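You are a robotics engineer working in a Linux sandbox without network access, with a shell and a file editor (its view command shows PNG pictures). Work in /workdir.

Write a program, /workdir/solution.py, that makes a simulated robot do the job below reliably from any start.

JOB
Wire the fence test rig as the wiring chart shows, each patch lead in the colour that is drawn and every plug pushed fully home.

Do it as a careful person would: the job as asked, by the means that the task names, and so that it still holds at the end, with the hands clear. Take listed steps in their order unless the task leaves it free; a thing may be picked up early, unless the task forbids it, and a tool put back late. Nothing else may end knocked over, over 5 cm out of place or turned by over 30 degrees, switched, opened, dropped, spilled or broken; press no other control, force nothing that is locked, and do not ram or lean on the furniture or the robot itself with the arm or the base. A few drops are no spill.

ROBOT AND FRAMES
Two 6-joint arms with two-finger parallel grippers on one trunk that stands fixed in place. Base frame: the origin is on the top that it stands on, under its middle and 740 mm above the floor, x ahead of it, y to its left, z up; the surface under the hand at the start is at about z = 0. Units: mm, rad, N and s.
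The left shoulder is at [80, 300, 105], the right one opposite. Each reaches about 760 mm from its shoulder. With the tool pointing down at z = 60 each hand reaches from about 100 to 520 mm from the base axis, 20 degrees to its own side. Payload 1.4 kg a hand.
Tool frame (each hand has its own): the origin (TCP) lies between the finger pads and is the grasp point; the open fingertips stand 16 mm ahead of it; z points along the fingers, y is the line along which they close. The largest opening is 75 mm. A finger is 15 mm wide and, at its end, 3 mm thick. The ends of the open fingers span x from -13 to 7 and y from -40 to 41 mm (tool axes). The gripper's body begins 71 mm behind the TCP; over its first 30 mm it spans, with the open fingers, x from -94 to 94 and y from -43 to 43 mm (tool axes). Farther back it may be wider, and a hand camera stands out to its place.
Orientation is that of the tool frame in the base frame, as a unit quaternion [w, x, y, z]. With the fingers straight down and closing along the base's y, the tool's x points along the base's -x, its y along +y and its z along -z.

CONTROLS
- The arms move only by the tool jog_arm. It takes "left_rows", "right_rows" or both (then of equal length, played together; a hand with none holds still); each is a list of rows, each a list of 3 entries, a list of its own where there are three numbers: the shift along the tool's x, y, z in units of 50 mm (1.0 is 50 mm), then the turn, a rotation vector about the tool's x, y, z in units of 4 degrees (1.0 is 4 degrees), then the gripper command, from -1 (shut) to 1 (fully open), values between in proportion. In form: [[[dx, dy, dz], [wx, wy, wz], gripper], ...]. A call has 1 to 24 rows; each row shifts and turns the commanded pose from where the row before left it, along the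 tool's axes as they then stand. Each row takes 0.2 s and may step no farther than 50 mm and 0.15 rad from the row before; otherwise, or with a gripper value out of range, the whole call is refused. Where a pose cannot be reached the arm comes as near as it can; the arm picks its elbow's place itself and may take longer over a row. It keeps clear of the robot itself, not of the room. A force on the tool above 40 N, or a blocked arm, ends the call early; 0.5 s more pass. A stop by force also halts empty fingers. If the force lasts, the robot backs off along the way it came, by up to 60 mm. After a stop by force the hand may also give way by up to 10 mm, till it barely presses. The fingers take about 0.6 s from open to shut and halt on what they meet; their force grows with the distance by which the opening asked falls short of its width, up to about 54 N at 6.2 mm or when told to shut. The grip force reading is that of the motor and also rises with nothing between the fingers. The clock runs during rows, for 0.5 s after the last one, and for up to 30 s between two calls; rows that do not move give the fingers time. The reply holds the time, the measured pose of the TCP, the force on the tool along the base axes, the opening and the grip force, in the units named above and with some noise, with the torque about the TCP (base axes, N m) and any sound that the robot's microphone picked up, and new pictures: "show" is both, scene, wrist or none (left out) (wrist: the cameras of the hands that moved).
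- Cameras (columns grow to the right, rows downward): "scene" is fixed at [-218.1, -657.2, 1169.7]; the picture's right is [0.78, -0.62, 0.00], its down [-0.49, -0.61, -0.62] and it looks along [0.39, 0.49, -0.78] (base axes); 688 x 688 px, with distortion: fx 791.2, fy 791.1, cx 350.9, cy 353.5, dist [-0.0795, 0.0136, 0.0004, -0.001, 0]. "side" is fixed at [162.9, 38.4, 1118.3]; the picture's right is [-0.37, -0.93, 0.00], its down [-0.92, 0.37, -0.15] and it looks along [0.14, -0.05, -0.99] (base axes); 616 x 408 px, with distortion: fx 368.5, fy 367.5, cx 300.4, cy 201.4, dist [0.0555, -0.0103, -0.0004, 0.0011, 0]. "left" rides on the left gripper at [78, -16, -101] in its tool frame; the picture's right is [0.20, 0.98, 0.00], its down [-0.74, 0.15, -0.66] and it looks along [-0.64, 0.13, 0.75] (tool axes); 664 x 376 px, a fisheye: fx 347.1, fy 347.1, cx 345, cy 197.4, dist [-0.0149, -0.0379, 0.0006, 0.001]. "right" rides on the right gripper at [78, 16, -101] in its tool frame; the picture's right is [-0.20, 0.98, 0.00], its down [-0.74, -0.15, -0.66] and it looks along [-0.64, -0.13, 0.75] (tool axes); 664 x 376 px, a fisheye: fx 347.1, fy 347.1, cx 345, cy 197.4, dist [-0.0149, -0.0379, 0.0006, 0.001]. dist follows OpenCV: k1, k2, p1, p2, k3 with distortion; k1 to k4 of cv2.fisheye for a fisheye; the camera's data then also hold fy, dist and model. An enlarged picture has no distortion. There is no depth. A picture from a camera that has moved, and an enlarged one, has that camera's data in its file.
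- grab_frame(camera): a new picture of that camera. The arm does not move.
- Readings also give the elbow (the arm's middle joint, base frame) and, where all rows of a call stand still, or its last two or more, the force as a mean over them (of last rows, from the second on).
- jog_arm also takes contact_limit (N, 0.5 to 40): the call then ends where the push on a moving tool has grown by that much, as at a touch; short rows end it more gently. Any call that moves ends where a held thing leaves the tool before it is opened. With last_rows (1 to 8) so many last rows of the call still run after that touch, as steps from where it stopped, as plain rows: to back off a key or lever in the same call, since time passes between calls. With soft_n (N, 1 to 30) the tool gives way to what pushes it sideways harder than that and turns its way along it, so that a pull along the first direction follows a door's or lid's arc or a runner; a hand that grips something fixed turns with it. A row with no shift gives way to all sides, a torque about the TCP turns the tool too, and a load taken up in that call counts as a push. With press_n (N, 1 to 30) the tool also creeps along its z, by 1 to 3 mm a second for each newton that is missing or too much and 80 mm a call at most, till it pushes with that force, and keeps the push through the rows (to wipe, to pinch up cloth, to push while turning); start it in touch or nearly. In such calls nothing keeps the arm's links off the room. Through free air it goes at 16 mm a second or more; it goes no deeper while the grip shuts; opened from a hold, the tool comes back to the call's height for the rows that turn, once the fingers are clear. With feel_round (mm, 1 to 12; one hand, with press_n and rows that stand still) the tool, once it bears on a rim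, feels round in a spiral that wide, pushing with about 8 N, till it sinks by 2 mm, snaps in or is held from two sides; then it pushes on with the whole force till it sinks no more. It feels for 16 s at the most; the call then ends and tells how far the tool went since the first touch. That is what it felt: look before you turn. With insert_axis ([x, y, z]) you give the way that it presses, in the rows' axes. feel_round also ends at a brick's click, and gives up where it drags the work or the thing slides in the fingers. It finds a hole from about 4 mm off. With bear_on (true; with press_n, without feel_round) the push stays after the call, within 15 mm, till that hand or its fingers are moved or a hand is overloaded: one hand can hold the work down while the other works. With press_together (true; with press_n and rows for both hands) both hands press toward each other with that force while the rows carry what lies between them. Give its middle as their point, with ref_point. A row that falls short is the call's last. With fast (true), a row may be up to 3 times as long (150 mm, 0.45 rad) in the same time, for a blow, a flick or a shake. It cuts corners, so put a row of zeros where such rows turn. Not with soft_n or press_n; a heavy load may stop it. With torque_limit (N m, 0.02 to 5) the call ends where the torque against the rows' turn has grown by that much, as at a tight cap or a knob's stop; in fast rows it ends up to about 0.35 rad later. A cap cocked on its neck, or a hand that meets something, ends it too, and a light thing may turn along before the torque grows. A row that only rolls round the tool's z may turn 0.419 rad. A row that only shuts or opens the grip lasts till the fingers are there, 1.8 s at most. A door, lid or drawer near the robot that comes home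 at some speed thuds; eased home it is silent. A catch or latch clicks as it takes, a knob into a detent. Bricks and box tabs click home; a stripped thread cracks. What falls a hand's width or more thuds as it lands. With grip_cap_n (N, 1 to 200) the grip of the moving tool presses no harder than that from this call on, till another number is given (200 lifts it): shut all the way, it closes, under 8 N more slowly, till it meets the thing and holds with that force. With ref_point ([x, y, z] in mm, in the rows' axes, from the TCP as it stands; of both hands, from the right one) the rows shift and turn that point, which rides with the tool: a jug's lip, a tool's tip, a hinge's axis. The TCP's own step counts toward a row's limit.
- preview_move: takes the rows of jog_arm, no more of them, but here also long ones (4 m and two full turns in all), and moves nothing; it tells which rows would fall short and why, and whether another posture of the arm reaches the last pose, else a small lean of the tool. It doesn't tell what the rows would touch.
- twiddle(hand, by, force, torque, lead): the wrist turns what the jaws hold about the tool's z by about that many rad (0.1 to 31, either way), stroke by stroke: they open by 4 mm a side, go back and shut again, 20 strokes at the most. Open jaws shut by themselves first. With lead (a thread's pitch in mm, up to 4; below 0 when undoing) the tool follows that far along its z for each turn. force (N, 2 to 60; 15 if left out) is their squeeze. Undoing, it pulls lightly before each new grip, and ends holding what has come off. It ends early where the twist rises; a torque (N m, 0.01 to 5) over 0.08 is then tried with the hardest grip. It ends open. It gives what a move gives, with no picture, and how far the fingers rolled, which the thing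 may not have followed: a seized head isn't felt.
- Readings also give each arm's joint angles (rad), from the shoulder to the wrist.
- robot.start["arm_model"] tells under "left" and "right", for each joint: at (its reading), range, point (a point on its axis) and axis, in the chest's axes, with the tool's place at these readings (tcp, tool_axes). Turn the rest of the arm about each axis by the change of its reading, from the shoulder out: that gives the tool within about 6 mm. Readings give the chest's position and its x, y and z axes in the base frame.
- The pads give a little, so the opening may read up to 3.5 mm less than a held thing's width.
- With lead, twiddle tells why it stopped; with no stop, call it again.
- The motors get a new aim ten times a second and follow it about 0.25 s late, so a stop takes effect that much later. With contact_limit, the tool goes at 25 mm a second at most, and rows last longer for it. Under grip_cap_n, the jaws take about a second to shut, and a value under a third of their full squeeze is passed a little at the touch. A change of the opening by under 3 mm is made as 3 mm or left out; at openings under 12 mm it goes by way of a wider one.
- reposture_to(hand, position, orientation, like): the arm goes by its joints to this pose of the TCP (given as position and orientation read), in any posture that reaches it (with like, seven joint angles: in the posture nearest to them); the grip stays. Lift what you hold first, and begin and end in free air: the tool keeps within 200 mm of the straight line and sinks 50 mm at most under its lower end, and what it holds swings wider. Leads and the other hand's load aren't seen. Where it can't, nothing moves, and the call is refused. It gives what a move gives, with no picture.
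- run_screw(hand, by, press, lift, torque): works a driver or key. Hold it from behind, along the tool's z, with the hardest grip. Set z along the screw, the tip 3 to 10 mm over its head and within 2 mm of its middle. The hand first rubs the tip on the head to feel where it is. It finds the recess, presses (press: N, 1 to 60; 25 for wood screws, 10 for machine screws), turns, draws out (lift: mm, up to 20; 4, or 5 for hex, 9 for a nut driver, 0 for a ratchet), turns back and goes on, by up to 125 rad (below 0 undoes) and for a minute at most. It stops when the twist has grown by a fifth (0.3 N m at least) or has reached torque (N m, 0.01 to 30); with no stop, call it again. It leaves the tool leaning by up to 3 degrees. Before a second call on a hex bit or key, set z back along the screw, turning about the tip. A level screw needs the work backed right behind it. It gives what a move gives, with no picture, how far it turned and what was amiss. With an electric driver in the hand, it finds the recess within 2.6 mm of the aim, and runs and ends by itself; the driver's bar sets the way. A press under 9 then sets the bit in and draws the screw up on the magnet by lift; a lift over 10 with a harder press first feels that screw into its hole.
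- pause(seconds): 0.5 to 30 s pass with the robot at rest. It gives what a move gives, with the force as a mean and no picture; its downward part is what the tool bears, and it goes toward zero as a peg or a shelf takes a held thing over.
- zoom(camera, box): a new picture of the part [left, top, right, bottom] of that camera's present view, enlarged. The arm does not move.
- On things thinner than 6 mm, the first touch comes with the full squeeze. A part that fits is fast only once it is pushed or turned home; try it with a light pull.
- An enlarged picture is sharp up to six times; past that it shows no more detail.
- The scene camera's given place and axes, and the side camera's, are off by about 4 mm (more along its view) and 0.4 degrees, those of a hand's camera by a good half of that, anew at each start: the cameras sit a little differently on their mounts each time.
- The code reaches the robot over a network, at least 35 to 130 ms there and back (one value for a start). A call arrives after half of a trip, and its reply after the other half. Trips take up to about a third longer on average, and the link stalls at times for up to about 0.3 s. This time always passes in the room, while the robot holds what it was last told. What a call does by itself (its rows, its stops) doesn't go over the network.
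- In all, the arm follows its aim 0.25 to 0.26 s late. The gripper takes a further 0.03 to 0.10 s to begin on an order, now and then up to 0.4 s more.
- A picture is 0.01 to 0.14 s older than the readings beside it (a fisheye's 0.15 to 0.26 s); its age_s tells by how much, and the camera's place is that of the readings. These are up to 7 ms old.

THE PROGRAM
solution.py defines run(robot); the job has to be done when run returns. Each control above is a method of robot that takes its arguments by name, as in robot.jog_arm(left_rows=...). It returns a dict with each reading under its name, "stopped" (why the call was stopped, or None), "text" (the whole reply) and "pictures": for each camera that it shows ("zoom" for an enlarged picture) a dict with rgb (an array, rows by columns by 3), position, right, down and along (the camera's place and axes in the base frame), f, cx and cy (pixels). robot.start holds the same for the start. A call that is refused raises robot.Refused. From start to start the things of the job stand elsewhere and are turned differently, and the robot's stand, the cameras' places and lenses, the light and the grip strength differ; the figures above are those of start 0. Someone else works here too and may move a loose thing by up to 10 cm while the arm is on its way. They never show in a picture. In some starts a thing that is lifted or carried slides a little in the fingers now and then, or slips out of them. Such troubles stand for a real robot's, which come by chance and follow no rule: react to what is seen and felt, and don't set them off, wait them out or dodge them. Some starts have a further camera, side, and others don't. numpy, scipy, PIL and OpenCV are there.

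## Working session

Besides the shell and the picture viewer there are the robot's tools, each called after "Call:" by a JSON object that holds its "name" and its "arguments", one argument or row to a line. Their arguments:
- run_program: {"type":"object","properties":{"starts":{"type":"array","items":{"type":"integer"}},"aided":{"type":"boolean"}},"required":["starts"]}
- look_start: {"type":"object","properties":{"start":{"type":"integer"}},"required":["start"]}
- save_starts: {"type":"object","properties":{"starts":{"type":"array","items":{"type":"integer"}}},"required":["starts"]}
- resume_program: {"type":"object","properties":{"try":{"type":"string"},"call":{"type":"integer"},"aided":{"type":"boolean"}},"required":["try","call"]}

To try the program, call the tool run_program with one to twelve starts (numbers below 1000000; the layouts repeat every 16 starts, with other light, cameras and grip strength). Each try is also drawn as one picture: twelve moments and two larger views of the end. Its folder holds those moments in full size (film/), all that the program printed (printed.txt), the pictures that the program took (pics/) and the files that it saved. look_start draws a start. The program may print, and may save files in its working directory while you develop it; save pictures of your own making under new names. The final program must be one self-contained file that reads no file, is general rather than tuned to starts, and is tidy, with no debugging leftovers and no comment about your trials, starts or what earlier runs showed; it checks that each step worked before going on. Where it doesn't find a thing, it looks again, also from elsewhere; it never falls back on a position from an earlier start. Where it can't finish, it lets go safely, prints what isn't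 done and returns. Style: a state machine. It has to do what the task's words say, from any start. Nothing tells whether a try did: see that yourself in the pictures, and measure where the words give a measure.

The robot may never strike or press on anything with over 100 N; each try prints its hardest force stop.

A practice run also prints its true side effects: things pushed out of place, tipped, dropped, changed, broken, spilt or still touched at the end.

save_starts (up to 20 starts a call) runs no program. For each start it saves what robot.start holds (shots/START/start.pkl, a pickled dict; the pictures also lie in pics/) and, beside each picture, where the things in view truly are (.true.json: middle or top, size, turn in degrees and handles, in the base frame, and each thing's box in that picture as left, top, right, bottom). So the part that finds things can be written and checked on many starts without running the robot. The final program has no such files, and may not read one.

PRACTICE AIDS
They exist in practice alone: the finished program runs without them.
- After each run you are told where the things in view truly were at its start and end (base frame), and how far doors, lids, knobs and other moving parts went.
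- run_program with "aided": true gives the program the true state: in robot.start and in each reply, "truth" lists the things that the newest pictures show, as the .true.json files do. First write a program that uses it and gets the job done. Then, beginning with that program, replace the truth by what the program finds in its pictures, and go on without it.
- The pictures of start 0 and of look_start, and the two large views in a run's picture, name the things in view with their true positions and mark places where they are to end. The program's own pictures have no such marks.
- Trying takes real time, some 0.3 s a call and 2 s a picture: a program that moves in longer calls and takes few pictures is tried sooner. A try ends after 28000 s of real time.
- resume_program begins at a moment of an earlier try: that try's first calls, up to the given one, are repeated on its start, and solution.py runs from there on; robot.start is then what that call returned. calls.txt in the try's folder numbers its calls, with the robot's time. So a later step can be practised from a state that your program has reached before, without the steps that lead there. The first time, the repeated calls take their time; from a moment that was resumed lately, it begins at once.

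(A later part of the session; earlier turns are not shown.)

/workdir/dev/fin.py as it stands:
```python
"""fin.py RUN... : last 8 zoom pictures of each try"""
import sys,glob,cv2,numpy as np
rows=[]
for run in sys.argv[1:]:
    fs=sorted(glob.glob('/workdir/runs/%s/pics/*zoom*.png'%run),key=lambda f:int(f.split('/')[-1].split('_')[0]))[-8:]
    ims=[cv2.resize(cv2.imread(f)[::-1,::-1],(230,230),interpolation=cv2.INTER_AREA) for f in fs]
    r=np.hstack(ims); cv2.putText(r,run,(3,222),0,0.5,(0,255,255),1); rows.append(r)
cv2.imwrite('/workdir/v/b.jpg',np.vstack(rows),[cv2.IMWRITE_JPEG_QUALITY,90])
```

```bash
cd /workdir; cat src/m8_job.py
```

```text
# ---------------------------------------------------------------- the job, as a state machine

class State(enum.Enum):
    CALIBRATE = enum.auto()
    SURVEY = enum.auto()
    CHOOSE = enum.auto()
    INSPECT = enum.auto()
    GRASP = enum.auto()
    AIM = enum.auto()
    SEEK = enum.auto()
    PRESS = enum.auto()
    RELEASE = enum.auto()
    RELAY = enum.auto()
    LAY_DOWN = enum.auto()
    TUG = enum.auto()
    CHECK = enum.auto()
    RESEAT = enum.auto()
    RECOVER = enum.auto()
    FINISH = enum.auto()
    DONE = enum.auto()


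class Job:
    """One method for each state; each returns the next state."""
    SEARCH_POSES = [  # of the left hand (x, y, z, heading, tilt), mirrored for the right
        (270, 100, 140, -0.3, 0.9), (270, 40, 170, -0.6, 0.75), (240, 100, 170, 0., 0.75), (270, 40, 140, -0.3, 0.9),
        (270, 100, 170, -0.3, 0.75), (240, 40, 170, 0., 0.75), (270, 160, 140, -0.3, 0.9), (240, 40, 200, -0.6, 0.75),
        (300, 40, 140, 0., 0.75), (200, 120, 170, 0., 0.6), (240, 130, 140, -0.3, 0.5), (220, 220, 170, -0.6, 0.5)]
    CALIBRATION_POSES = [  # of the left hand (distance from the rig, y, z, heading, tilt, roll)
        (190, 40, 90, -0.5, 0.7, -0.43), (110, 40, 90, 0., 0., 0.), (110, 170, 90, -0.5, 0.35, 0.43),
        (270, 170, 160, 0., 0.7, -0.43), (110, 170, 90, 0.5, 0.7, -0.43), (110, 170, 90, 0.5, 0.7, 0.43),
        (110, 300, 90, -0.5, 0.7, -0.43), (90, 250, 70, 0., 0.7, 0.)]
    ENOUGH = 0.55  # a view's worth at which the bench is seen well
    RECOVERIES = 12  # stopped moves after which the job is given up
    FIRM = 26.  # a push that seats a plug, in N
    PROUD = 0.6  # a gap between plug and socket that calls for another push
    RESEATS = 3  # of one plug, at the most

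    def __init__(self, robot):
        self.cell = Cell(robot)
        self.calibration = self.cell.calibration
        self.bench = self.planner = self.move = self.arm = self.hole = self.line = None
        self.posts, self.leads, self.doubtful, self.doubted, self.checked = [], [], [], [], False
        self.moves = self.searches = self.unseen = self.recoveries = self.attempts = self.regrasps = 0

    @property
    def rig(self):
        return self.calibration.rig

    def run(self, state=State.CALIBRATE):
        while state is not State.DONE:
            try:
                state = getattr(self, state.name.lower())()
            except (Blocked, self.cell.robot.Refused) as trouble:
                print('%s: %s' % (state.name.lower(), trouble))
                self.recoveries += 1
                state = State.DONE if state is State.FINISH else State.RECOVER

    # -------- getting to know the rig

    def calibrate(self):
        self.calibration.reset()
        if not all(self.find_rig(arm) and self.calibrate_arm(arm) for arm in self.cell.arms.values()):
            print('The rig was not made out.')
            self.recoveries += 1
            return State.RECOVER
        for view in list(self.calibration.sightings):
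            self.calibration.note(view, measure_sockets(view, self.calibration.rig, 3.))
        self.calibration.solve()
        self.bench = Bench(self.calibration, self.cell.filled)
        self.posts = list(self.survey_posts())
        self.planner = Planner(self.cell, self.bench, np.max([worth for _, _, _, worth in self.posts], 0))
        return State.SURVEY

    def find_rig(self, arm):
        """Looks about until this arm's camera has seen the charge controller twice."""
        count = 0
        for x, y, z, heading, tilt in np.roll(self.SEARCH_POSES, -4 * self.recoveries, 0):
            q = self.cell.reach(arm.hand, np.array([x, y * arm.side, z]), tool_axes(heading * arm.side, tilt),
                                WIDE_OPEN, 20.)
            if q is not None and count < 2:
                self.cell.travel(arm, q)
                view = self.cell.look(arm)
                self.calibration.note(view, find_controller(view))
                count += view in self.calibration.sightings
        if count:
            if self.calibration.rig is None:
                self.calibration.guess_rig()
            self.calibration.solve(1.5)
        return count > 0

    def calibrate_arm(self, arm):
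        """Measures the sockets from many sides, and the fingertips in the same pictures."""
        calibration = self.calibration
        views = [view for view in calibration.sightings if view.hand == arm.hand]
        for view in views:
            calibration.note(view, measure_sockets(view, calibration.rig, 8.))
        calibration.solve(0.3)
        for distance, y, z, heading, tilt, roll in self.CALIBRATION_POSES:
            rot = tool_axes(heading * arm.side, 0.) @ turn([-roll * arm.side, 0., 0.]) @ turn([0., -tilt, 0.])
            face = calibration.rig.socket('BAT -')[0]
            choices = [self.cell.reach(arm.hand, np.array([face - distance - back, y * arm.side, z + back / 2]), rot,
                                       WIDE_OPEN, 30.) for back in (0., 25., 50.)]
            for q in [q for q in choices if q is not None][:1]:
                self.cell.travel(arm, q)
                views.append(self.cell.look(arm))
                calibration.note(views[-1], measure_sockets(views[-1], calibration.rig, 10.))
                calibration.solve(0.3)
        tips = [find_fingertip([calibration.place(view) for view in views], side) for side in (-1, 1)]
        calibration.fingertips += [(arm.hand,) + tip for tip in tips if tip is not None]
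        return calibration.solve(0.3) < 0.02 and sum(view in calibration.sightings for view in views) >= 4

    # -------- finding the leads

    def survey_posts(self):
        """Poses to look at the bench from, each with the worth of its view; far out, the hand has to lean."""
        grid = itertools.product(HANDS, range(-140, 360, 70), range(-60, 660, 90), (-0.9, 0., 0.9))
        for hand, depth, y, heading in grid:
            position = np.array([self.rig.origin[0] - depth, y * self.cell.arms[hand].side, 160.])
            for tilt in (0.1, 0.3, 0.55) if depth <= 70 else (0.1,):
                q = self.cell.reach(hand, position, tool_axes(heading, tilt), PICK_OPENING, 25.)
                if q is not None and self.bench.in_zone(position):
                    worth = self.bench.worth(self.cell.imagine(hand, q, PICK_OPENING), Bench.COARSE)
                    yield hand, q, position, cv2.erode(worth, np.ones((3, 3)))
                    break

    def survey(self):
        """Takes pictures from above until the parts of the bench that may have changed are seen."""
        posts, wanted = list(self.posts), np.maximum(self.bench.interest, 0.4 * (self.searches > 1))
        random = np.random.default_rng(self.moves + self.searches)
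        luck = list(random.uniform(1. if self.searches < 2 else 0.5, 1., len(posts)))
        while posts:
            quality = cv2.resize(self.bench.quality, wanted.shape[::-1], interpolation=cv2.INTER_AREA)
            need = wanted * (1 - quality / 0.6)
            gains = np.array([(need * np.maximum(np.minimum(worth, self.ENOUGH) - quality, 0)).sum()
                              for _, _, _, worth in posts])
            if gains.max() < (3.5 if self.searches else 11.):
                break
            ways = np.array([np.linalg.norm(self.cell.arms[hand].pose[0] - position) + 300 * self.cell.arms[hand].parked
                             for hand, _, position, _ in posts])
            best = int(np.argmax(gains * luck / (1 + ways / 700)))
            (hand, q, _, _), _ = posts.pop(best), luck.pop(best)
            try:
                self.cell.travel(self.cell.arms[hand], q, PICK_OPENING)
            except NoWay:
                continue
            self.bench.add(self.steadied(self.cell.look(self.cell.arms[hand])), 0.58 if self.searches < 3 else 0.45)
        return State.CHOOSE

    def steadied(self, view):
        """Uses the sockets in a view to better the calibration and the view's own pose."""
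        sockets = measure_sockets(view, self.rig, 7., self.cell.filled)
        if len(sockets) > 2 and len(self.calibration.sightings) < 44:
            self.calibration.note(view, sockets)
            self.calibration.solve(rounds=2)
        self.calibration.refine(view, sockets)
        return view

    def choose(self):
        """Pairs the plugs up and picks the next move; looks harder first if some have gone missing."""
        if self.moves >= 70 or len(self.cell.filled) == len(SOCKETS):
            return State.FINISH if self.checked or self.moves >= 70 else State.CHECK
        if self.cell.pops:
            return State.CHECK
        found = [lead for colour in COLOURS for lead in find_leads(self.bench, colour, self.leads)]
        unseen = len(SOCKETS) - len(self.cell.filled) - sum(len(lead.loose) for lead in found)
        self.move = self.planner.choose(found) if unseen <= self.unseen or self.searches > 1 else None
        if self.move is None:
            self.searches += 1
            if self.searches > 1:
                self.bench.forget()
            return State.SURVEY if self.searches <= 4 else State.FINISH
        self.leads, self.arm, self.unseen = found, self.cell.arms[self.move.grip.hand], unseen
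        self.moves, self.searches, self.attempts, self.checked = self.moves + 1, 0, 0, False
        return State.INSPECT if self.move.piece is None else State.TUG

    def disturbed(self, margin=55.):
        """Forgets the part of the bench that the present move may have changed."""
        move, hand = self.move, self.arm.pose[0][None]
        before = np.vstack([move.lead.outline] + [end_point(self.rig, end) for end in move.lead.ends])
        if move.landing is None:
            self.bench.forget(np.vstack([before, hand, hand - 190 * self.rig.axes[:, 0]]), margin)
        else:
            touching = [lead.outline for lead in self.leads if beyond(lead.outline, before).min() < 10]
            self.bench.forget(np.vstack(touching + [before]), margin)
            self.bench.forget(np.vstack([move.landing.outline, hand]), margin + 25.)
            self.bench.expect(move.landing.outline)

    def setback(self, what):
        print('%s %s plug' % (what, self.move.plug.colour))
        self.planner.setbacks.append(self.move.plug.position)
        self.bench.forget(self.move.lead.outline, 110.)
        return State.SURVEY

    # -------- picking a plug up

    def inspect(self):
        """Hovers over the plug and measures how it lies."""
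        move, arm = self.move, self.arm
        position, rot = move.grip.pose(move.plug)
        self.cell.travel(arm, self.cell.reach(arm.hand, position + HOVER * UP, rot, PICK_OPENING, 0.), PICK_OPENING)
        arm.settle(position + HOVER * UP, rot)
        view = self.cell.look(arm, move.plug.around((-30, 0, 32), (-21, 21)))
        plug = fit_plug(view, move.plug, (3.5, 3., 2., 0.2, 0.06, 0.09))
        if plug.score < 0.82:
            plug = max(plug, search_plug(view, move.plug), key=lambda fit: fit.score)
        if plug.score < 0.66 or not shows_colour(view, plug):
            return self.setback('Could not make out a')
        plug.position[2] = max(REST_HEIGHT, plug.position[2] - 1.2)
        awry = abs(wrap(plug.heading - move.plug.heading)) > 0.5 or not self.planner.can_grasp(move.grip, plug)
        buried, hemmed = [test(view, plug) and not self.planner.troubles(plug) for test in (crossed, flanked)]
        move.lead.ends[move.end] = plug
        if awry or buried or hemmed:
            self.planner.setbacks += [plug.position] * (3 if buried else 1)
            self.bench.correct(plug)
            return State.CHOOSE
        pitch = math.asin(plug.axes[2, 0])
        for share in (1., 0.7, 0.4) if move.socket and move.grip == Grip(arm.hand) and abs(pitch) > 0.2 else ():
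            leaning = Grip(arm.hand, PLUGGING_TILT + share * pitch)  # a plug tipped by a cable is taken as it lies
            if self.planner.can_grasp(leaning, plug):
                move.grip = leaning
                return State.INSPECT
        return State.GRASP

    def grasp(self):
        """Takes the plug, higher up if it has given trouble, and draws its pin out from under any cable."""
        move, arm = self.move, self.arm
        position, rot = move.grip.pose(move.plug, 0.8 + 3.7 * (self.planner.troubles(move.plug) % 2))
        arm.slide(position + 19 * UP, rot, 2)
        arm.slide(position, rot, 4, 2)
        short = position[2] - arm.pose[0][2]
        if short < -3.:  # a finger rests on a cable
            arm.slide(position + 1.5 * short * UP, rot, 2, 2)
            position[2] = max(position[2], arm.pose[0][2] - 1.)
            arm.slide(position, rot, 2)
        lying = move.plug.into(*arm.pose)
        if not (arm.grip(0.) and self.holding()):
            arm.grip(PICK_OPENING - 4)
            arm.slide(position + HOVER * UP, rot, 3)
            return self.setback('Got no clean hold of a')
        pin = unit(lying.axes[:, 0] * [1, 0, 1])
        squared = np.array([pin, [0, 1, 0], np.cross(pin, [0, 1, 0])]).T
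        arm.held = Plug(lying.colour, lying.position * [1, 0, 1], squared)
        clear = position - 18 * level(move.plug.heading) + 2 * UP
        if self.cell.reach(arm.hand, clear, rot, 14., 3.) is not None:
            arm.slide(clear, rot, 3)
        return State.AIM if move.socket else State.RELAY if move.flight else State.LAY_DOWN

    def holding(self):
        return 12.2 < self.arm.width < 15.2

    # -------- plugging it in

    def tip(self):
        """The held pin's tip from the hole, in the rig's axes."""
        return (self.arm.held.out_of(*self.arm.pose).at(PIN_END) - self.hole) @ self.rig.axes

    def joints_at(self, offset):
        return self.arm.joints_for(*plugging_pose(self.arm.held, self.rig, self.hole, offset))

    def aim(self):
        """Holds the pin before the socket and measures both in one picture."""
        arm, name = self.arm, self.move.socket
        self.attempts += 1
        self.hole = self.rig.socket(name) if self.attempts == 1 else self.hole
        pose = plugging_pose(arm.held, self.rig, self.hole, (-10., 0., 0.))
        goal = self.cell.reach(arm.hand, *pose, 14., 3.)
        if self.attempts > 6 or goal is None or self.cell.reach(
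                arm.hand, *plugging_pose(arm.held, self.rig, self.hole, (SEATED, 0., 0.)), 14., 1.) is None:
            self.planner.setbacks.append(self.move.plug.position)
            return State.LAY_DOWN
        if self.attempts == 1:
            self.cell.travel(arm, goal)
        else:
            arm.slide(*pose, 3, 0)
        arm.settle(*pose)
        if not self.holding():
            return State.RECOVER
        gaps = {each: abs(SOCKETS[each][0] - SOCKETS[name][0]) + (each in self.cell.filled) for each in SOCKETS}
        names = sorted(gaps, key=gaps.get)[:2]
        guess = arm.held.out_of(*arm.pose)
        view = self.cell.look(arm, np.vstack([centre + box_corners((0,), (-15, 15), (-15, 15)) for centre in (
            guess.at(-BODY_HALF), self.rig.socket(names[0]), self.rig.socket(names[1]))]))
        plug = fit_held(view, guess)
        if plug.score > 0.5:
            arm.held = plug.into(view.tcp, view.tool)
        by_middle = 2. < (tool_axes(0., PLUGGING_TILT) @ arm.held.position)[0] < 19.
        if self.regrasps < 2 and (plug.score < 0.66 or not by_middle):
            self.regrasps += 1
            return State.LAY_DOWN
        if plug.score <= 0.5:
            return State.AIM
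        self.hole = self.rig.socket(name) + socket_shift(view, self.rig, names, plug)
        turned = np.linalg.norm(turn_vector(plugging_pose(arm.held, self.rig, self.hole, 0 * UP)[1] @ pose[1].T))
        return State.SEEK if np.linalg.norm(self.tip()[1:]) < 5. and turned < 0.06 else State.AIM

    def seek(self):
        """Wipes the pin lightly over the socket in a spiral, and feels whether it has sunk in."""
        wide = 3.2 + 0.4 * self.attempts
        self.arm.glide([self.joints_at((depth, 0., 0.)) for depth in (-8., -6., -4., -4.)])
        spiral = [(1., radius * math.cos(0.9 * k), radius * math.sin(0.9 * k))
                  for k, radius in enumerate(np.linspace(0.6, wide, 21))]
        offsets = [(-2., 0., 0.), (0., 0., 0.), (1., 0., 0.)] + spiral
        self.arm.glide([self.joints_at(offset) for offset in offsets], [0., 0., 1.] + [2.] * len(spiral))
        self.cell.heard, self.line = '', self.tip()[1:]
        if self.push((10., 10., 2), (10., 10., 2)) and self.tip()[0] > 5.:
            return State.PRESS
        return self.draw_back()

    def push(self, *strokes):
        """Moves the pin along the socket's axis by strokes of (depth, force, rows). False if it was stopped."""
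        commands = [self.arm.aim]
        for depth, force, rows in strokes:
            q = self.joints_at(np.r_[depth, self.line])
            commands += list(np.linspace(commands[-1], q + self.arm.push_offset(q, force), rows + 1)[1:])
        return self.arm.send(commands[1:])

    def push_home(self, force):
        """One firm push, eased off again. False if it was stopped."""
        return self.push((12., force, 4), (12., force, 2), (SEATED, 0., 5), (SEATED, 0., 1))

    def draw_back(self):
        """Draws the pin out again with a light pull. A plug that withstands it has snapped in already."""
        self.push((5., 0., 2), (-6., -3., 3), (-12., 0., 2), (-12., 0., 1))
        if self.holding() and self.tip()[0] > SEATED - 5.:
            self.push((SEATED, 0., 5), (SEATED, 0., 1))
            self.push_home(self.FIRM)
            return State.RELEASE
        return State.AIM if self.holding() else State.RECOVER

    def press(self):
        """Pushes and eases off, each time harder, until the plug is heard to snap home."""
        for force in self.FIRM + np.array([0., 4., 8.]) + min(2. * self.attempts - 2., 5.):
            ran = self.push_home(force)
            if 'snap' in self.cell.heard:
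                return State.RELEASE
            if not ran or self.tip()[0] < 5.:
                break
        return self.draw_back()

    def release(self):
        """Lets go, and sees in a picture whether the plug stays in its socket."""
        arm, move, (position, rot) = self.arm, self.move, self.arm.pose
        guess, arm.held, self.regrasps = arm.held.out_of(position, rot), None, 0
        arm.grip(24.)
        view = self.cell.look(arm, guess.at(-BODY_HALF) + box_corners((0, 27), (-16, 16), (-16, 16)))
        plug = fit_plug(view, guess, (3., 1.5, 1.5, 0.2, 0.04, 0.04))
        arm.slide(position + 30 * UP - 5 * self.rig.axes[:, 0], rot, 3, 0)
        self.cell.filled.append(move.socket)
        self.planner.laid.clear()
        self.disturbed()
        move.lead.ends[move.end] = move.socket
        if self.doubtful:
            return State.RESEAT
        if plug.score < 0.5 or self.rig.to_rig(plug.at(BODY_HALF))[0] < -4.:
            return State.CHECK
        return State.CHOOSE if len(self.cell.filled) == len(SOCKETS) else State.SURVEY

    # -------- making sure that the plugs have stayed in

    def check(self):
        """Looks at the seated plugs from above, two at a time, for any that have come out or stand proud."""
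        self.cell.pops, self.checked, self.moves = 0, True, self.moves + 1
        for pair in zip(list(SOCKETS)[::2], list(SOCKETS)[1::2]):
            position = self.rig.to_base([-60., -(SOCKETS[pair[0]][0] + SOCKETS[pair[1]][0]) / 2, 110.])
            arm = self.cell.arms[HANDS[int(position[1] < 0)]]
            names = [name for name in pair if name in self.cell.filled]
            q = self.cell.reach(arm.hand, position, tool_axes(self.rig.heading, 0.3), WIDE_OPEN, 5.)
            if names and q is not None:
                self.cell.travel(arm, q, WIDE_OPEN)
                self.check_plugs(arm, names)
        return State.RESEAT

    def check_plugs(self, arm, names):
        homes = [Plug(SOCKETS[name][1], self.rig.socket(name) - BODY_HALF * self.rig.axes[:, 0], self.rig.axes)
                 for name in names]
        view = self.cell.look(arm, np.vstack([home.around((-45, 30), (-18, 18)) for home in homes]))
        for name, home in zip(names, homes):
            plug = fit_plug(view, home, (5., 1.5, 0.7, 0.2, 0.04, 0.04))
            if plug.score < 0.6 and locate_disc(view, self.rig, name, 5.) is not None:
                self.unplugged(name)
            elif plug.score < 0.5:
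                self.doubtful.append((name, home))
            elif protrusion(view, self.rig, name, plug) > self.PROUD * (1 + self.doubted.count(name) / 2):
                self.doubtful.append((name, plug))

    def unplugged(self, name):
        """Takes note that a plug has left its socket."""
        print('The plug in %s has come out' % name)
        self.cell.filled.remove(name)
        wire = next(wire for wire in CHART if name in wire)
        self.bench.forget(arch(self.rig, wire), 90.)

    def reseat(self):
        """Puts the open fingers round a doubtful plug, to look at it closely and push it home if need be."""
        if not self.doubtful:
            return State.SURVEY if len(self.cell.filled) < len(SOCKETS) else State.CHOOSE
        name, before = self.doubtful.pop()
        self.doubted.append(name)
        if self.doubted.count(name) > self.RESEATS:
            return State.RESEAT
        wire, self.hole = next(wire for wire in CHART if name in wire), self.rig.socket(name)
        grip = Grip(HANDS[int(self.hole[1] < 0)])
        (position, rot), arm = grip.pose(before), self.cell.arms[grip.hand]
        self.cell.travel(arm, arm.joints_for(position + HOVER * UP, rot), 24.)
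        arm.settle(position + HOVER * UP, rot)
        view = self.cell.look(arm, before.around((-30, 0, 32), (-21, 21)))
        plug = fit_plug(view, before, (4., 2., 1.5, 0.2, 0.06, 0.06))
        if plug.score < 0.5 and (before.score < 0.5 or locate_disc(view, self.rig, name, 5.) is not None):
            self.unplugged(name)
            return State.RESEAT
        if before.score < 0.5 and self.rig.to_rig(plug.at(BODY_HALF))[0] > -2.5:
            return State.RESEAT
        plug = before if plug.score < 0.5 else plug
        arm.slide(*grip.pose(plug), 5, 2)
        self.cell.filled.remove(name)
        spot = Plug(wire[2], self.rig.to_base([-80., -SOCKETS[name][0], REST_HEIGHT]), self.rig.axes)
        lead = Lead(wire[2], [spot if each == name else each for each in wire[:2]], arch(self.rig, wire)[:, :2])
        self.move = Move(lead, wire.index(name), grip, name)
        self.arm, self.attempts, self.checked, self.cell.heard = arm, 2, False, ''
        arm.held = plug.into(*arm.pose)
        arm.grip(0.)
        self.line = self.tip()[1:]
        if self.holding():
            if self.doubted.count(name) == 2:  # a plain push has not helped
                return State.PRESS
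            self.push_home(self.FIRM + 2.)
        return State.RELEASE

    # -------- putting things down

    def relay(self):
        """Hoists the whole lead by the held plug, carries it and folds it down at its new place."""
        (position, rot), rows = self.arm.pose, self.move.flight
        aside = self.arm.joints_for(position + 22 * UP, rot) - rows[0]
        rows = [q + aside * max(0., 1. - k / 12) for k, q in enumerate(rows)]
        self.arm.glide([(self.arm.joints + rows[0]) / 2] + rows)
        if not self.holding():
            return State.RECOVER
        self.arm.slide(*self.laying_pose(self.move.spot), 4)
        self.let_go()
        self.move.lead.ends, self.move.lead.path = self.move.landing.ends, self.move.landing.path
        return State.SURVEY

    def laying_pose(self, spot):
        held, grip = self.arm.held, self.move.grip
        rot = tool_axes(grip.heading(spot), grip.tilt)
        position = spot.position + (1.5 + BODY_HALF * abs(rot[2] @ held.axes[:, 0])) * UP - rot @ held.position
        return np.maximum(position, [-1e4, -1e4, 1. - (rot @ FINGERTIP)[2]]), rot

    def lay_down(self):
        """Lays the held plug on the move's spot, or on a clear one nearby, or back where it was."""
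        arm, move = self.arm, self.move
        heading = self.rig.heading + 0.7 * wrap(move.plug.heading - self.rig.heading)
        spots = self.planner.spots(self.rig.along(arm.pose[0]), heading)
        for spot in ([] if move.spot is None else [move.spot]) + spots[:60] + [move.plug]:
            position, rot = self.laying_pose(spot)
            over = self.cell.reach(arm.hand, position + 20 * UP, rot, PICK_OPENING, 3.)
            if over is not None and self.cell.reach(arm.hand, position, rot, PICK_OPENING, 2.) is not None:
                self.cell.travel(arm, over)
                arm.slide(position, rot, 4)
                break
        self.let_go()
        return State.SURVEY

    def let_go(self):
        """Opens the fingers wide and lifts them off the plug."""
        arm = self.arm
        laid, arm.held = arm.held.out_of(*arm.pose), None
        arm.grip(DROP_OPENING)
        position, rot = arm.pose
        arm.slide(position + HOVER * UP, rot, 3, 0)
        self.disturbed()
        self.move.lead.ends[self.move.end] = laid
        self.planner.laid.append(laid.position)

    def tug(self):
        """Pinches a cable and draws it away from the boxes."""
        move, arm = self.move, self.arm
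        position, rot = move.grip.pose(move.piece, 0.)
        self.planner.setbacks.append(move.piece.position)
        self.cell.travel(arm, self.cell.reach(arm.hand, position + HOVER * UP, rot, PICK_OPENING, 0.), 17.)
        arm.settle(position + HOVER * UP, rot)
        arm.slide(position, rot, 5, 2)
        arm.grip(0.)
        if arm.width < 6.:
            position, rot = move.grip.pose(move.spot, 12.)
            arm.slide(position, rot, 8)
        arm.grip(17.)
        arm.slide(position + HOVER * UP, rot, 3, 0)
        self.disturbed(80.)
        return State.SURVEY

    # -------- when things go wrong, and the end

    def recover(self):
        """After a drop or a stop: puts a held plug back where it lay, and looks at the whole bench anew."""
        if self.bench is None:
            return State.CALIBRATE if self.recoveries < 3 else State.FINISH
        self.bench.forget()
        if self.arm is not None and self.arm.held is not None:
            self.planner.setbacks.append(self.move.plug.position)
            if self.holding() and self.move.spot is not self.move.plug:
                self.move.spot, self.move.landing = self.move.plug, None
                return State.LAY_DOWN
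            print('Lost hold of a %s plug' % self.arm.held.colour)
            self.let_go()
        return State.SURVEY if self.recoveries <= self.RECOVERIES else State.FINISH

    def finish(self):
        for arm in self.cell.arms.values():
            if not arm.parked:
                self.cell.park(arm)
        home = {name for name in self.cell.filled if self.doubted.count(name) <= self.RESEATS}
        undone = ['%s to %s (%s)' % wire for wire in CHART if not set(wire[:2]) <= home]
        print('Not fully wired: ' + '; '.join(undone) if undone else 'The rig is wired as the chart shows.')
        return State.DONE


def run(robot):
    Job(robot).run()
```

Call:
{"name": "run_program", "arguments": {
  "starts": [81,87,77,80,63,66,67,68]
}}

```text
start 81: the program ran to its end; ended at 1517 s after 664 calls; force stops 0; side effects: none; picture: runs/031_start81/film.png
truly, at the start (base frame, mm): red patch lead middle [321.0, 219.0, 3.0]; red plug middle [425.0, 256.0, 7.0], turned -84.0 degrees; red plug middle [430.0, 207.0, 7.0], turned -79.0 degrees; black patch lead middle [228.0, 287.0, 3.0]; black plug middle [307.0, 365.0, 7.0], turned -59.0 degrees; black plug middle [333.0, 322.0, 7.0], turned -59.0 degrees; red patch lead middle [283.0, 15.0, 3.0]; red plug middle [385.0, 57.0, 7.0], turned -81.0 degrees; red plug middle [393.0, 8.0, 7.0], turned -81.0 degrees; black patch lead middle [275.0, 145.0, 3.0]; black plug middle [382.0, 170.0, 7.0], turned -89.0 degrees; black plug middle [383.0, 120.0, 7.0], turned -91.0 degrees; red patch lead middle [311.0, -309.0, 3.0]; red plug middle [407.0, -255.0, 7.0], turned -74.0 degrees; red plug middle [421.0, -303.0, 7.0], turned -74.0 degrees; black patch lead middle [287.0, -84.0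, 3.0]
truly, at the end (base frame, mm): red patch lead middle [366.0, 111.0, 18.0]; red plug middle [464.0, 202.0, 35.0], turned -90.0 degrees; red plug middle [464.0, 22.0, 35.0], turned -90.0 degrees; black patch lead middle [372.0, 167.0, 20.0]; black plug middle [464.0, 278.0, 35.0], turned -90.0 degrees; black plug middle [464.0, 56.0, 35.0], turned -90.0 degrees; red patch lead middle [361.0, -121.0, 20.0]; red plug middle [464.0, -46.0, 35.0], turned -90.0 degrees; red plug middle [464.0, -193.0, 35.0], turned -90.0 degrees; black patch lead middle [366.0, 77.0, 18.0]; black plug middle [464.0, 168.0, 35.0], turned -90.0 degrees; black plug middle [464.0, -12.0, 35.0], turned -90.0 degrees; red patch lead middle [372.0, 200.0, 20.0]; red plug middle [464.0, 312.0, 35.0], turned -90.0 degrees; red plug middle [464.0, 90.0, 35.0], turned -90.0 degrees; black patch lead middle [362.0, -97.0, 18.0]
The rig is wired as the chart shows.

start 87: the program ran to its end; ended at 1600 s after 691 calls; force stops 0; side effects: none; picture: runs/031_start87/film.png
truly, at the start (base frame, mm): red patch lead middle [190.0, 301.0, 4.0]; red plug middle [286.0, 351.0, 7.0], turned -76.0 degrees; red plug middle [302.0, 306.0, 8.0], turned -78.0 degrees; black patch lead middle [294.0, 377.0, 3.0]; black plug middle [383.0, 356.0, 7.0], turned -90.0 degrees; black plug middle [383.0, 306.0, 7.0], turned -90.0 degrees; red patch lead middle [254.0, 128.0, 3.0]; red plug middle [364.0, 141.0, 7.0], turned -96.0 degrees; red plug middle [358.0, 92.0, 7.0], turned -96.0 degrees; black patch lead middle [184.0, 270.0, 4.0]; black plug middle [310.0, 249.0, 7.0], turned -108.0 degrees; black plug middle [245.0, 193.0, 8.0], turned -117.0 degrees; red patch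 lead middle [211.0, -146.0, 4.0]; red plug middle [319.0, -162.0, 8.0], turned -109.0 degrees; red plug middle [302.0, -210.0, 7.0], turned -114.0 degrees; black patch lead middle [265.0, 39.0, 3.0]
truly, at the end (base frame, mm): red patch lead middle [323.0, 298.0, 22.0]; red plug middle [414.0, 190.0, 35.0], turned 90.0 degrees; red plug middle [414.0, 412.0, 35.0], turned 90.0 degrees; black patch lead middle [331.0, 271.0, 26.0]; black plug middle [414.0, 378.0, 35.0], turned -89.0 degrees; black plug middle [414.0, 156.0, 35.0], turned -90.0 degrees; red patch lead middle [312.0, -22.0, 18.0]; red plug middle [414.0, 54.0, 35.0], turned -90.0 degrees; red plug middle [414.0, -93.0, 35.0], turned -90.0 degrees; black patch lead middle [315.0, 176.0, 19.0]; black plug middle [414.0, 268.0, 35.0], turned -90.0 degrees; black plug middle [414.0, 88.0, 35.0], turned -90.0 degrees; red patch lead middle [316.0, 205.0, 18.0]; red plug middle [414.0, 302.0, 35.0], turned -89.0 degrees; red plug middle [414.0, 122.0, 35.0], turned -90.0 degrees; black patch lead middle [308.0, -18.0, 19.0]
Could not make out a black plug
The rig is wired as the chart shows.

start 77: the program ran to its end; ended at 1666 s after 726 calls; force stops 0; side effects: none; picture: runs/031_start77/film.png
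truly, at the start (base frame, mm): red patch lead middle [135.0, 83.0, 3.0]; red plug middle [245.0, 94.0, 8.0], turned -98.0 degrees; red plug middle [238.0, 39.0, 7.0], turned -101.0 degrees; black patch lead middle [189.0, 196.0, 3.0]; black plug middle [265.0, 275.0, 7.0], turned -57.0 degrees; black plug middle [292.0, 233.0, 7.0], turned -57.0 degrees; red patch lead middle [204.0, -44.0, 3.0]; red plug middle [314.0, -32.0, 7.0], turned -97.0 degrees; red plug middle [307.0, -82.0, 7.0], turned -97.0 degrees; black patch lead middle [255.0, 79.0, 3.0]; black plug middle [365.0, 69.0, 7.0], turned -108.0 degrees; black plug middle [349.0, 21.0, 7.0], turned -109.0 degrees; red patch lead middle [251.0, -332.0, 4.0]; red plug middle [360.0, -350.0, 7.0], turned -112.0 degrees; red plug middle [342.0, -396.0, 7.0], turned -112.0 degrees; black patch lead middle [222.0, -171.0, 3.0]
truly, at the end (base frame, mm): red patch lead middle [311.0, -218.0, 20.0]; red plug middle [414.0, -146.0, 35.0], turned -90.0 degrees; red plug middle [414.0, -293.0, 35.0], turned -90.0 degrees; black patch lead middle [323.0, 67.0, 19.0]; black plug middle [414.0, 178.0, 35.0], turned -90.0 degrees; black plug middle [414.0, -44.0, 35.0], turned -90.0 degrees; red patch lead middle [322.0, 101.0, 20.0]; red plug middle [414.0, 212.0, 35.0], turned -90.0 degrees; red plug middle [414.0, -10.0, 35.0], turned -90.0 degrees; black patch lead middle [316.0, -22.0, 17.0]; black plug middle [414.0, 68.0, 35.0], turned -90.0 degrees; black plug middle [414.0, -112.0, 35.0], turned -90.0 degrees; red patch lead middle [318.0, 8.0, 18.0]; red plug middle [414.0, -78.0, 35.0], turned 90.0 degrees; red plug middle [414.0, 102.0, 35.0], turned 89.0 degrees; black patch lead middle [309.0, -218.0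, 16.0]
The rig is wired as the chart shows.

start 80: the program ran to its end; ended at 1815 s after 771 calls; force stops 0; side effects: none; picture: runs/031_start80/film.png
truly, at the start (base frame, mm): red patch lead middle [206.0, 272.0, 3.0]; red plug middle [314.0, 252.0, 7.0], turned -114.0 degrees; red plug middle [294.0, 207.0, 7.0], turned -114.0 degrees; black patch lead middle [282.0, 417.0, 3.0]; black plug middle [393.0, 415.0, 7.0], turned -104.0 degrees; black plug middle [380.0, 366.0, 7.0], turned -104.0 degrees; red patch lead middle [230.0, -12.0, 5.0]; red plug middle [322.0, 47.0, 7.0], turned -68.0 degrees; red plug middle [339.0, 4.0, 7.0], turned -73.0 degrees; black patch lead middle [270.0, 125.0, 3.0]; black plug middle [370.0, 172.0, 7.0], turned -78.0 degrees; black plug middle [381.0, 124.0, 7.0], turned -78.0 degrees; red patch lead middle [252.0, -293.0, 6.0]; red plug middle [349.0, -243.0, 7.0], turned -74.0 degrees; red plug middle [362.0, -284.0, 8.0], turned -77.0 degrees; black patch lead middle [247.0, -49.0, 3.0]
truly, at the end (base frame, mm): red patch lead middle [323.0, 201.0, 18.0]; red plug middle [414.0, 312.0, 35.0], turned -89.0 degrees; red plug middle [414.0, 90.0, 35.0], turned -90.0 degrees; black patch lead middle [322.0, 166.0, 20.0]; black plug middle [414.0, 278.0, 35.0], turned -90.0 degrees; black plug middle [414.0, 56.0, 35.0], turned -90.0 degrees; red patch lead middle [315.0, 112.0, 19.0]; red plug middle [414.0, 202.0, 35.0], turned -90.0 degrees; red plug middle [414.0, 22.0, 35.0], turned -90.0 degrees; black patch lead middle [315.0, 79.0, 21.0]; black plug middle [414.0, 168.0, 35.0], turned -90.0 degrees; black plug middle [414.0, -12.0, 35.0], turned -90.0 degrees; red patch lead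 middle [311.0, -120.0, 20.0]; red plug middle [414.0, -46.0, 35.0], turned -90.0 degrees; red plug middle [414.0, -193.0, 35.0], turned -90.0 degrees; black patch lead middle [308.0, -120.0, 17.0]
The rig is wired as the chart shows.

start 63: the program ran to its end; ended at 1972 s after 817 calls; force stops 1, the hardest at 40 N; side effects: none; picture: runs/031_start63/film.png
truly, at the start (base frame, mm): red patch lead middle [250.0, 180.0, 3.0]; red plug middle [359.0, 195.0, 7.0], turned -96.0 degrees; red plug middle [354.0, 145.0, 7.0], turned -96.0 degrees; black patch lead middle [276.0, 338.0, 3.0]; black plug middle [386.0, 326.0, 7.0], turned -109.0 degrees; black plug middle [370.0, 279.0, 7.0], turned -109.0 degrees; red patch lead middle [305.0, -11.0, 3.0]; red plug middle [416.0, -7.0, 7.0], turned -101.0 degrees; red plug middle [406.0, -56.0, 7.0], turned -101.0 degrees; black patch lead middle [286.0, 69.0, 3.0]; black plug middle [395.0, 86.0, 7.0], turned -95.0 degrees; black plug middle [391.0, 36.0, 7.0], turned -95.0 degrees; red patch lead middle [248.0, -310.0, 3.0]; red plug middle [356.0, -287.0, 7.0], turned -91.0 degrees; red plug middle [355.0, -337.0, 7.0], turned -91.0 degrees; black patch lead middle [313.0, -175.0, 4.0]
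truly, at the end (base frame, mm): red patch lead middle [372.0, 150.0, 21.0]; red plug middle [464.0, 262.0, 35.0], turned -89.0 degrees; red plug middle [464.0, 40.0, 35.0], turned -90.0 degrees; black patch lead middle [372.0, 117.0, 21.0]; black plug middle [464.0, 228.0, 35.0], turned -90.0 degrees; black plug middle [464.0, 6.0, 35.0], turned -90.0 degrees; red patch lead middle [366.0, 62.0, 18.0]; red plug middle [464.0, 152.0, 35.0], turned -90.0 degrees; red plug middle [464.0, -28.0, 35.0], turned -90.0 degrees; black patch lead middle [365.0, 28.0, 19.0]; black plug middle [464.0, 118.0, 35.0], turned -90.0 degrees; black plug middle [464.0, -62.0, 35.0], turned -90.0 degrees; red patch lead middle [362.0, -169.0, 18.0]; red plug middle [464.0, -96.0, 35.0], turned -90.0 degrees; red plug middle [464.0, -243.0, 35.0], turned -90.0 degrees; black patch lead middle [368.0, -166.0, 25.0]
grasp: the left arm was stopped
Got no clean hold of a red plug
The rig is wired as the chart shows.

start 66: the program ran to its end; ended at 1910 s after 792 calls; force stops 0; side effects: none; picture: runs/031_start66/film.png
truly, at the start (base frame, mm): red patch lead middle [258.0, 108.0, 4.0]; red plug middle [326.0, 197.0, 7.0], turned -49.0 degrees; red plug middle [356.0, 156.0, 7.0], turned -52.0 degrees; black patch lead middle [273.0, 272.0, 3.0]; black plug middle [373.0, 319.0, 7.0], turned -78.0 degrees; black plug middle [383.0, 270.0, 7.0], turned -78.0 degrees; red patch lead middle [315.0, -26.0, 4.0]; red plug middle [419.0, 14.0, 7.0], turned -81.0 degrees; red plug middle [424.0, -37.0, 7.0], turned -84.0 degrees; black patch lead middle [315.0, 97.0, 3.0]; black plug middle [424.0, 119.0, 7.0], turned -92.0 degrees; black plug middle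 [422.0, 70.0, 7.0], turned -92.0 degrees; red patch lead middle [303.0, -372.0, 3.0]; red plug middle [390.0, -305.0, 7.0], turned -65.0 degrees; red plug middle [411.0, -350.0, 7.0], turned -65.0 degrees; black patch lead middle [277.0, -88.0, 4.0]
truly, at the end (base frame, mm): red patch lead middle [366.0, 62.0, 18.0]; red plug middle [464.0, 152.0, 35.0], turned -90.0 degrees; red plug middle [464.0, -28.0, 35.0], turned -90.0 degrees; black patch lead middle [372.0, 117.0, 19.0]; black plug middle [464.0, 228.0, 35.0], turned -90.0 degrees; black plug middle [464.0, 6.0, 35.0], turned -90.0 degrees; red patch lead middle [372.0, 151.0, 20.0]; red plug middle [464.0, 262.0, 35.0], turned -90.0 degrees; red plug middle [464.0, 40.0, 35.0], turned -90.0 degrees; black patch lead middle [366.0, 29.0, 17.0]; black plug middle [464.0, 118.0, 35.0], turned -90.0 degrees; black plug middle [464.0, -62.0, 35.0], turned -90.0 degrees; red patch lead middle [361.0, -166.0, 24.0]; red plug middle [464.0, -243.0, 35.0], turned 90.0 degrees; red plug middle [464.0, -96.0, 35.0], turned 90.0 degrees; black patch lead middle [358.0, -170.0, 21.0]
The rig is wired as the chart shows.

start 67: the program ran to its end; ended at 1647 s after 709 calls; force stops 0; side effects: none; picture: runs/031_start67/film.png
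truly, at the start (base frame, mm): red patch lead middle [259.0, 262.0, 3.0]; red plug middle [361.0, 303.0, 7.0], turned -81.0 degrees; red plug middle [369.0, 254.0, 7.0], turned -84.0 degrees; black patch lead middle [384.0, 388.0, 3.0]; black plug middle [456.0, 471.0, 7.0], turned -54.0 degrees; black plug middle [485.0, 430.0, 7.0], turned -54.0 degrees; red patch lead middle [321.0, 67.0, 4.0]; red plug middle [429.0, 86.0, 7.0], turned -90.0 degrees; red plug middle [429.0, 36.0, 7.0], turned -90.0 degrees; black patch lead middle [267.0, 187.0, 3.0]; black plug middle [376.0, 204.0, 7.0], turned -97.0 degrees; black plug middle [371.0, 154.0, 7.0], turned -94.0 degrees; red patch lead middle [179.0, -144.0, 3.0]; red plug middle [289.0, -132.0, 7.0], turned -97.0 degrees; red plug middle [283.0, -182.0, 7.0], turned -97.0 degrees; black patch lead middle [227.0, 63.0, 3.0]
truly, at the end (base frame, mm): red patch lead middle [366.0, 162.0, 18.0]; red plug middle [464.0, 252.0, 35.0], turned -90.0 degrees; red plug middle [464.0, 72.0, 35.0], turned -90.0 degrees; black patch lead middle [372.0, 217.0, 20.0]; black plug middle [464.0, 328.0, 35.0], turned -90.0 degrees; red patch lead middle [372.0, 253.0, 24.0]; red plug middle [464.0, 140.0, 35.0], turned 90.0 degrees; red plug middle [464.0, 362.0, 35.0], turned 90.0 degrees; black patch lead middle [366.0, 128.0, 18.0]; black plug middle [464.0, 218.0, 35.0], turned -90.0 degrees; black plug middle [464.0, 38.0, 35.0], turned -90.0 degrees; red patch lead middle [362.0, -67.0, 20.0]; red plug middle [464.0, 4.0, 35.0], turned -90.0 degrees; red plug middle [464.0, -143.0, 35.0], turned -90.0 degrees; black patch lead middle [359.0, -69.0, 17.0]; black plug middle [464.0, -30.0, 35.0], turned -90.0 degrees
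The rig is wired as the chart shows.

start 68: the program ran to its end; ended at 1370 s after 612 calls; force stops 0; side effects: none; picture: runs/031_start68/film.png
truly, at the start (base frame, mm): red patch lead middle [287.0, 109.0, 3.0]; red plug middle [392.0, 142.0, 7.0], turned -86.0 degrees; red plug middle [396.0, 92.0, 7.0], turned -86.0 degrees; black patch lead middle [233.0, 267.0, 3.0]; black plug middle [341.0, 248.0, 7.0], turned -113.0 degrees; black plug middle [322.0, 202.0, 7.0], turned -113.0 degrees; red patch lead middle [298.0, -81.0, 3.0]; red plug middle [397.0, -33.0, 7.0], turned -77.0 degrees; red plug middle [408.0, -81.0, 7.0], turned -77.0 degrees; black patch lead middle [304.0, 34.0, 3.0]; black plug middle [412.0, 58.0, 7.0], turned -91.0 degrees; black plug middle [411.0, 8.0, 7.0], turned -91.0 degrees; red patch lead middle [297.0, -343.0, 3.0]; red plug middle [407.0, -356.0, 7.0], turned -110.0 degrees; red plug middle [390.0, -403.0, 7.0], turned -110.0 degrees; black patch lead middle [302.0, -212.0, 3.0]
truly, at the end (base frame, mm): red patch lead middle [366.0, 11.0, 18.0]; red plug middle [464.0, 102.0, 35.0], turned -90.0 degrees; red plug middle [464.0, -78.0, 35.0], turned -90.0 degrees; black patch lead middle [372.0, 67.0, 20.0]; black plug middle [464.0, 178.0, 35.0], turned -90.0 degrees; black plug middle [464.0, -44.0, 35.0], turned -90.0 degrees; red patch lead middle [372.0, 101.0, 20.0]; red plug middle [464.0, 212.0, 35.0], turned -90.0 degrees; red plug middle [464.0, -10.0, 35.0], turned -90.0 degrees; black patch lead middle [366.0, -23.0, 18.0]; black plug middle [464.0, 68.0, 35.0], turned -90.0 degrees; black plug middle [464.0, -112.0, 35.0], turned -90.0 degrees; red patch lead middle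 [361.0, -218.0, 20.0]; red plug middle [464.0, -146.0, 35.0], turned -90.0 degrees; red plug middle [464.0, -293.0, 35.0], turned -91.0 degrees; black patch lead middle [358.0, -218.0, 17.0]
The rig is wired as the chart shows.
```

```bash
cd /workdir; export OMP_NUM_THREADS=1; python dev/fin.py 031_start81 031_start87 031_start77 031_start80 031_start63 031_start66 031_start67 031_start68; ls runs/031_start63; grep -n -i "stop\|thud" runs/031_start63/calls.txt | head; for r in runs/031_*; do echo $r $(grep -c -i thud $r/calls.txt); done
```

```text
calls.txt
film
film.png
pics
printed.txt
solution.py
runs/031_start63 0
runs/031_start66 0
runs/031_start67 0
runs/031_start68 0
runs/031_start77 0
runs/031_start80 0
runs/031_start81 0
runs/031_start87 0
```

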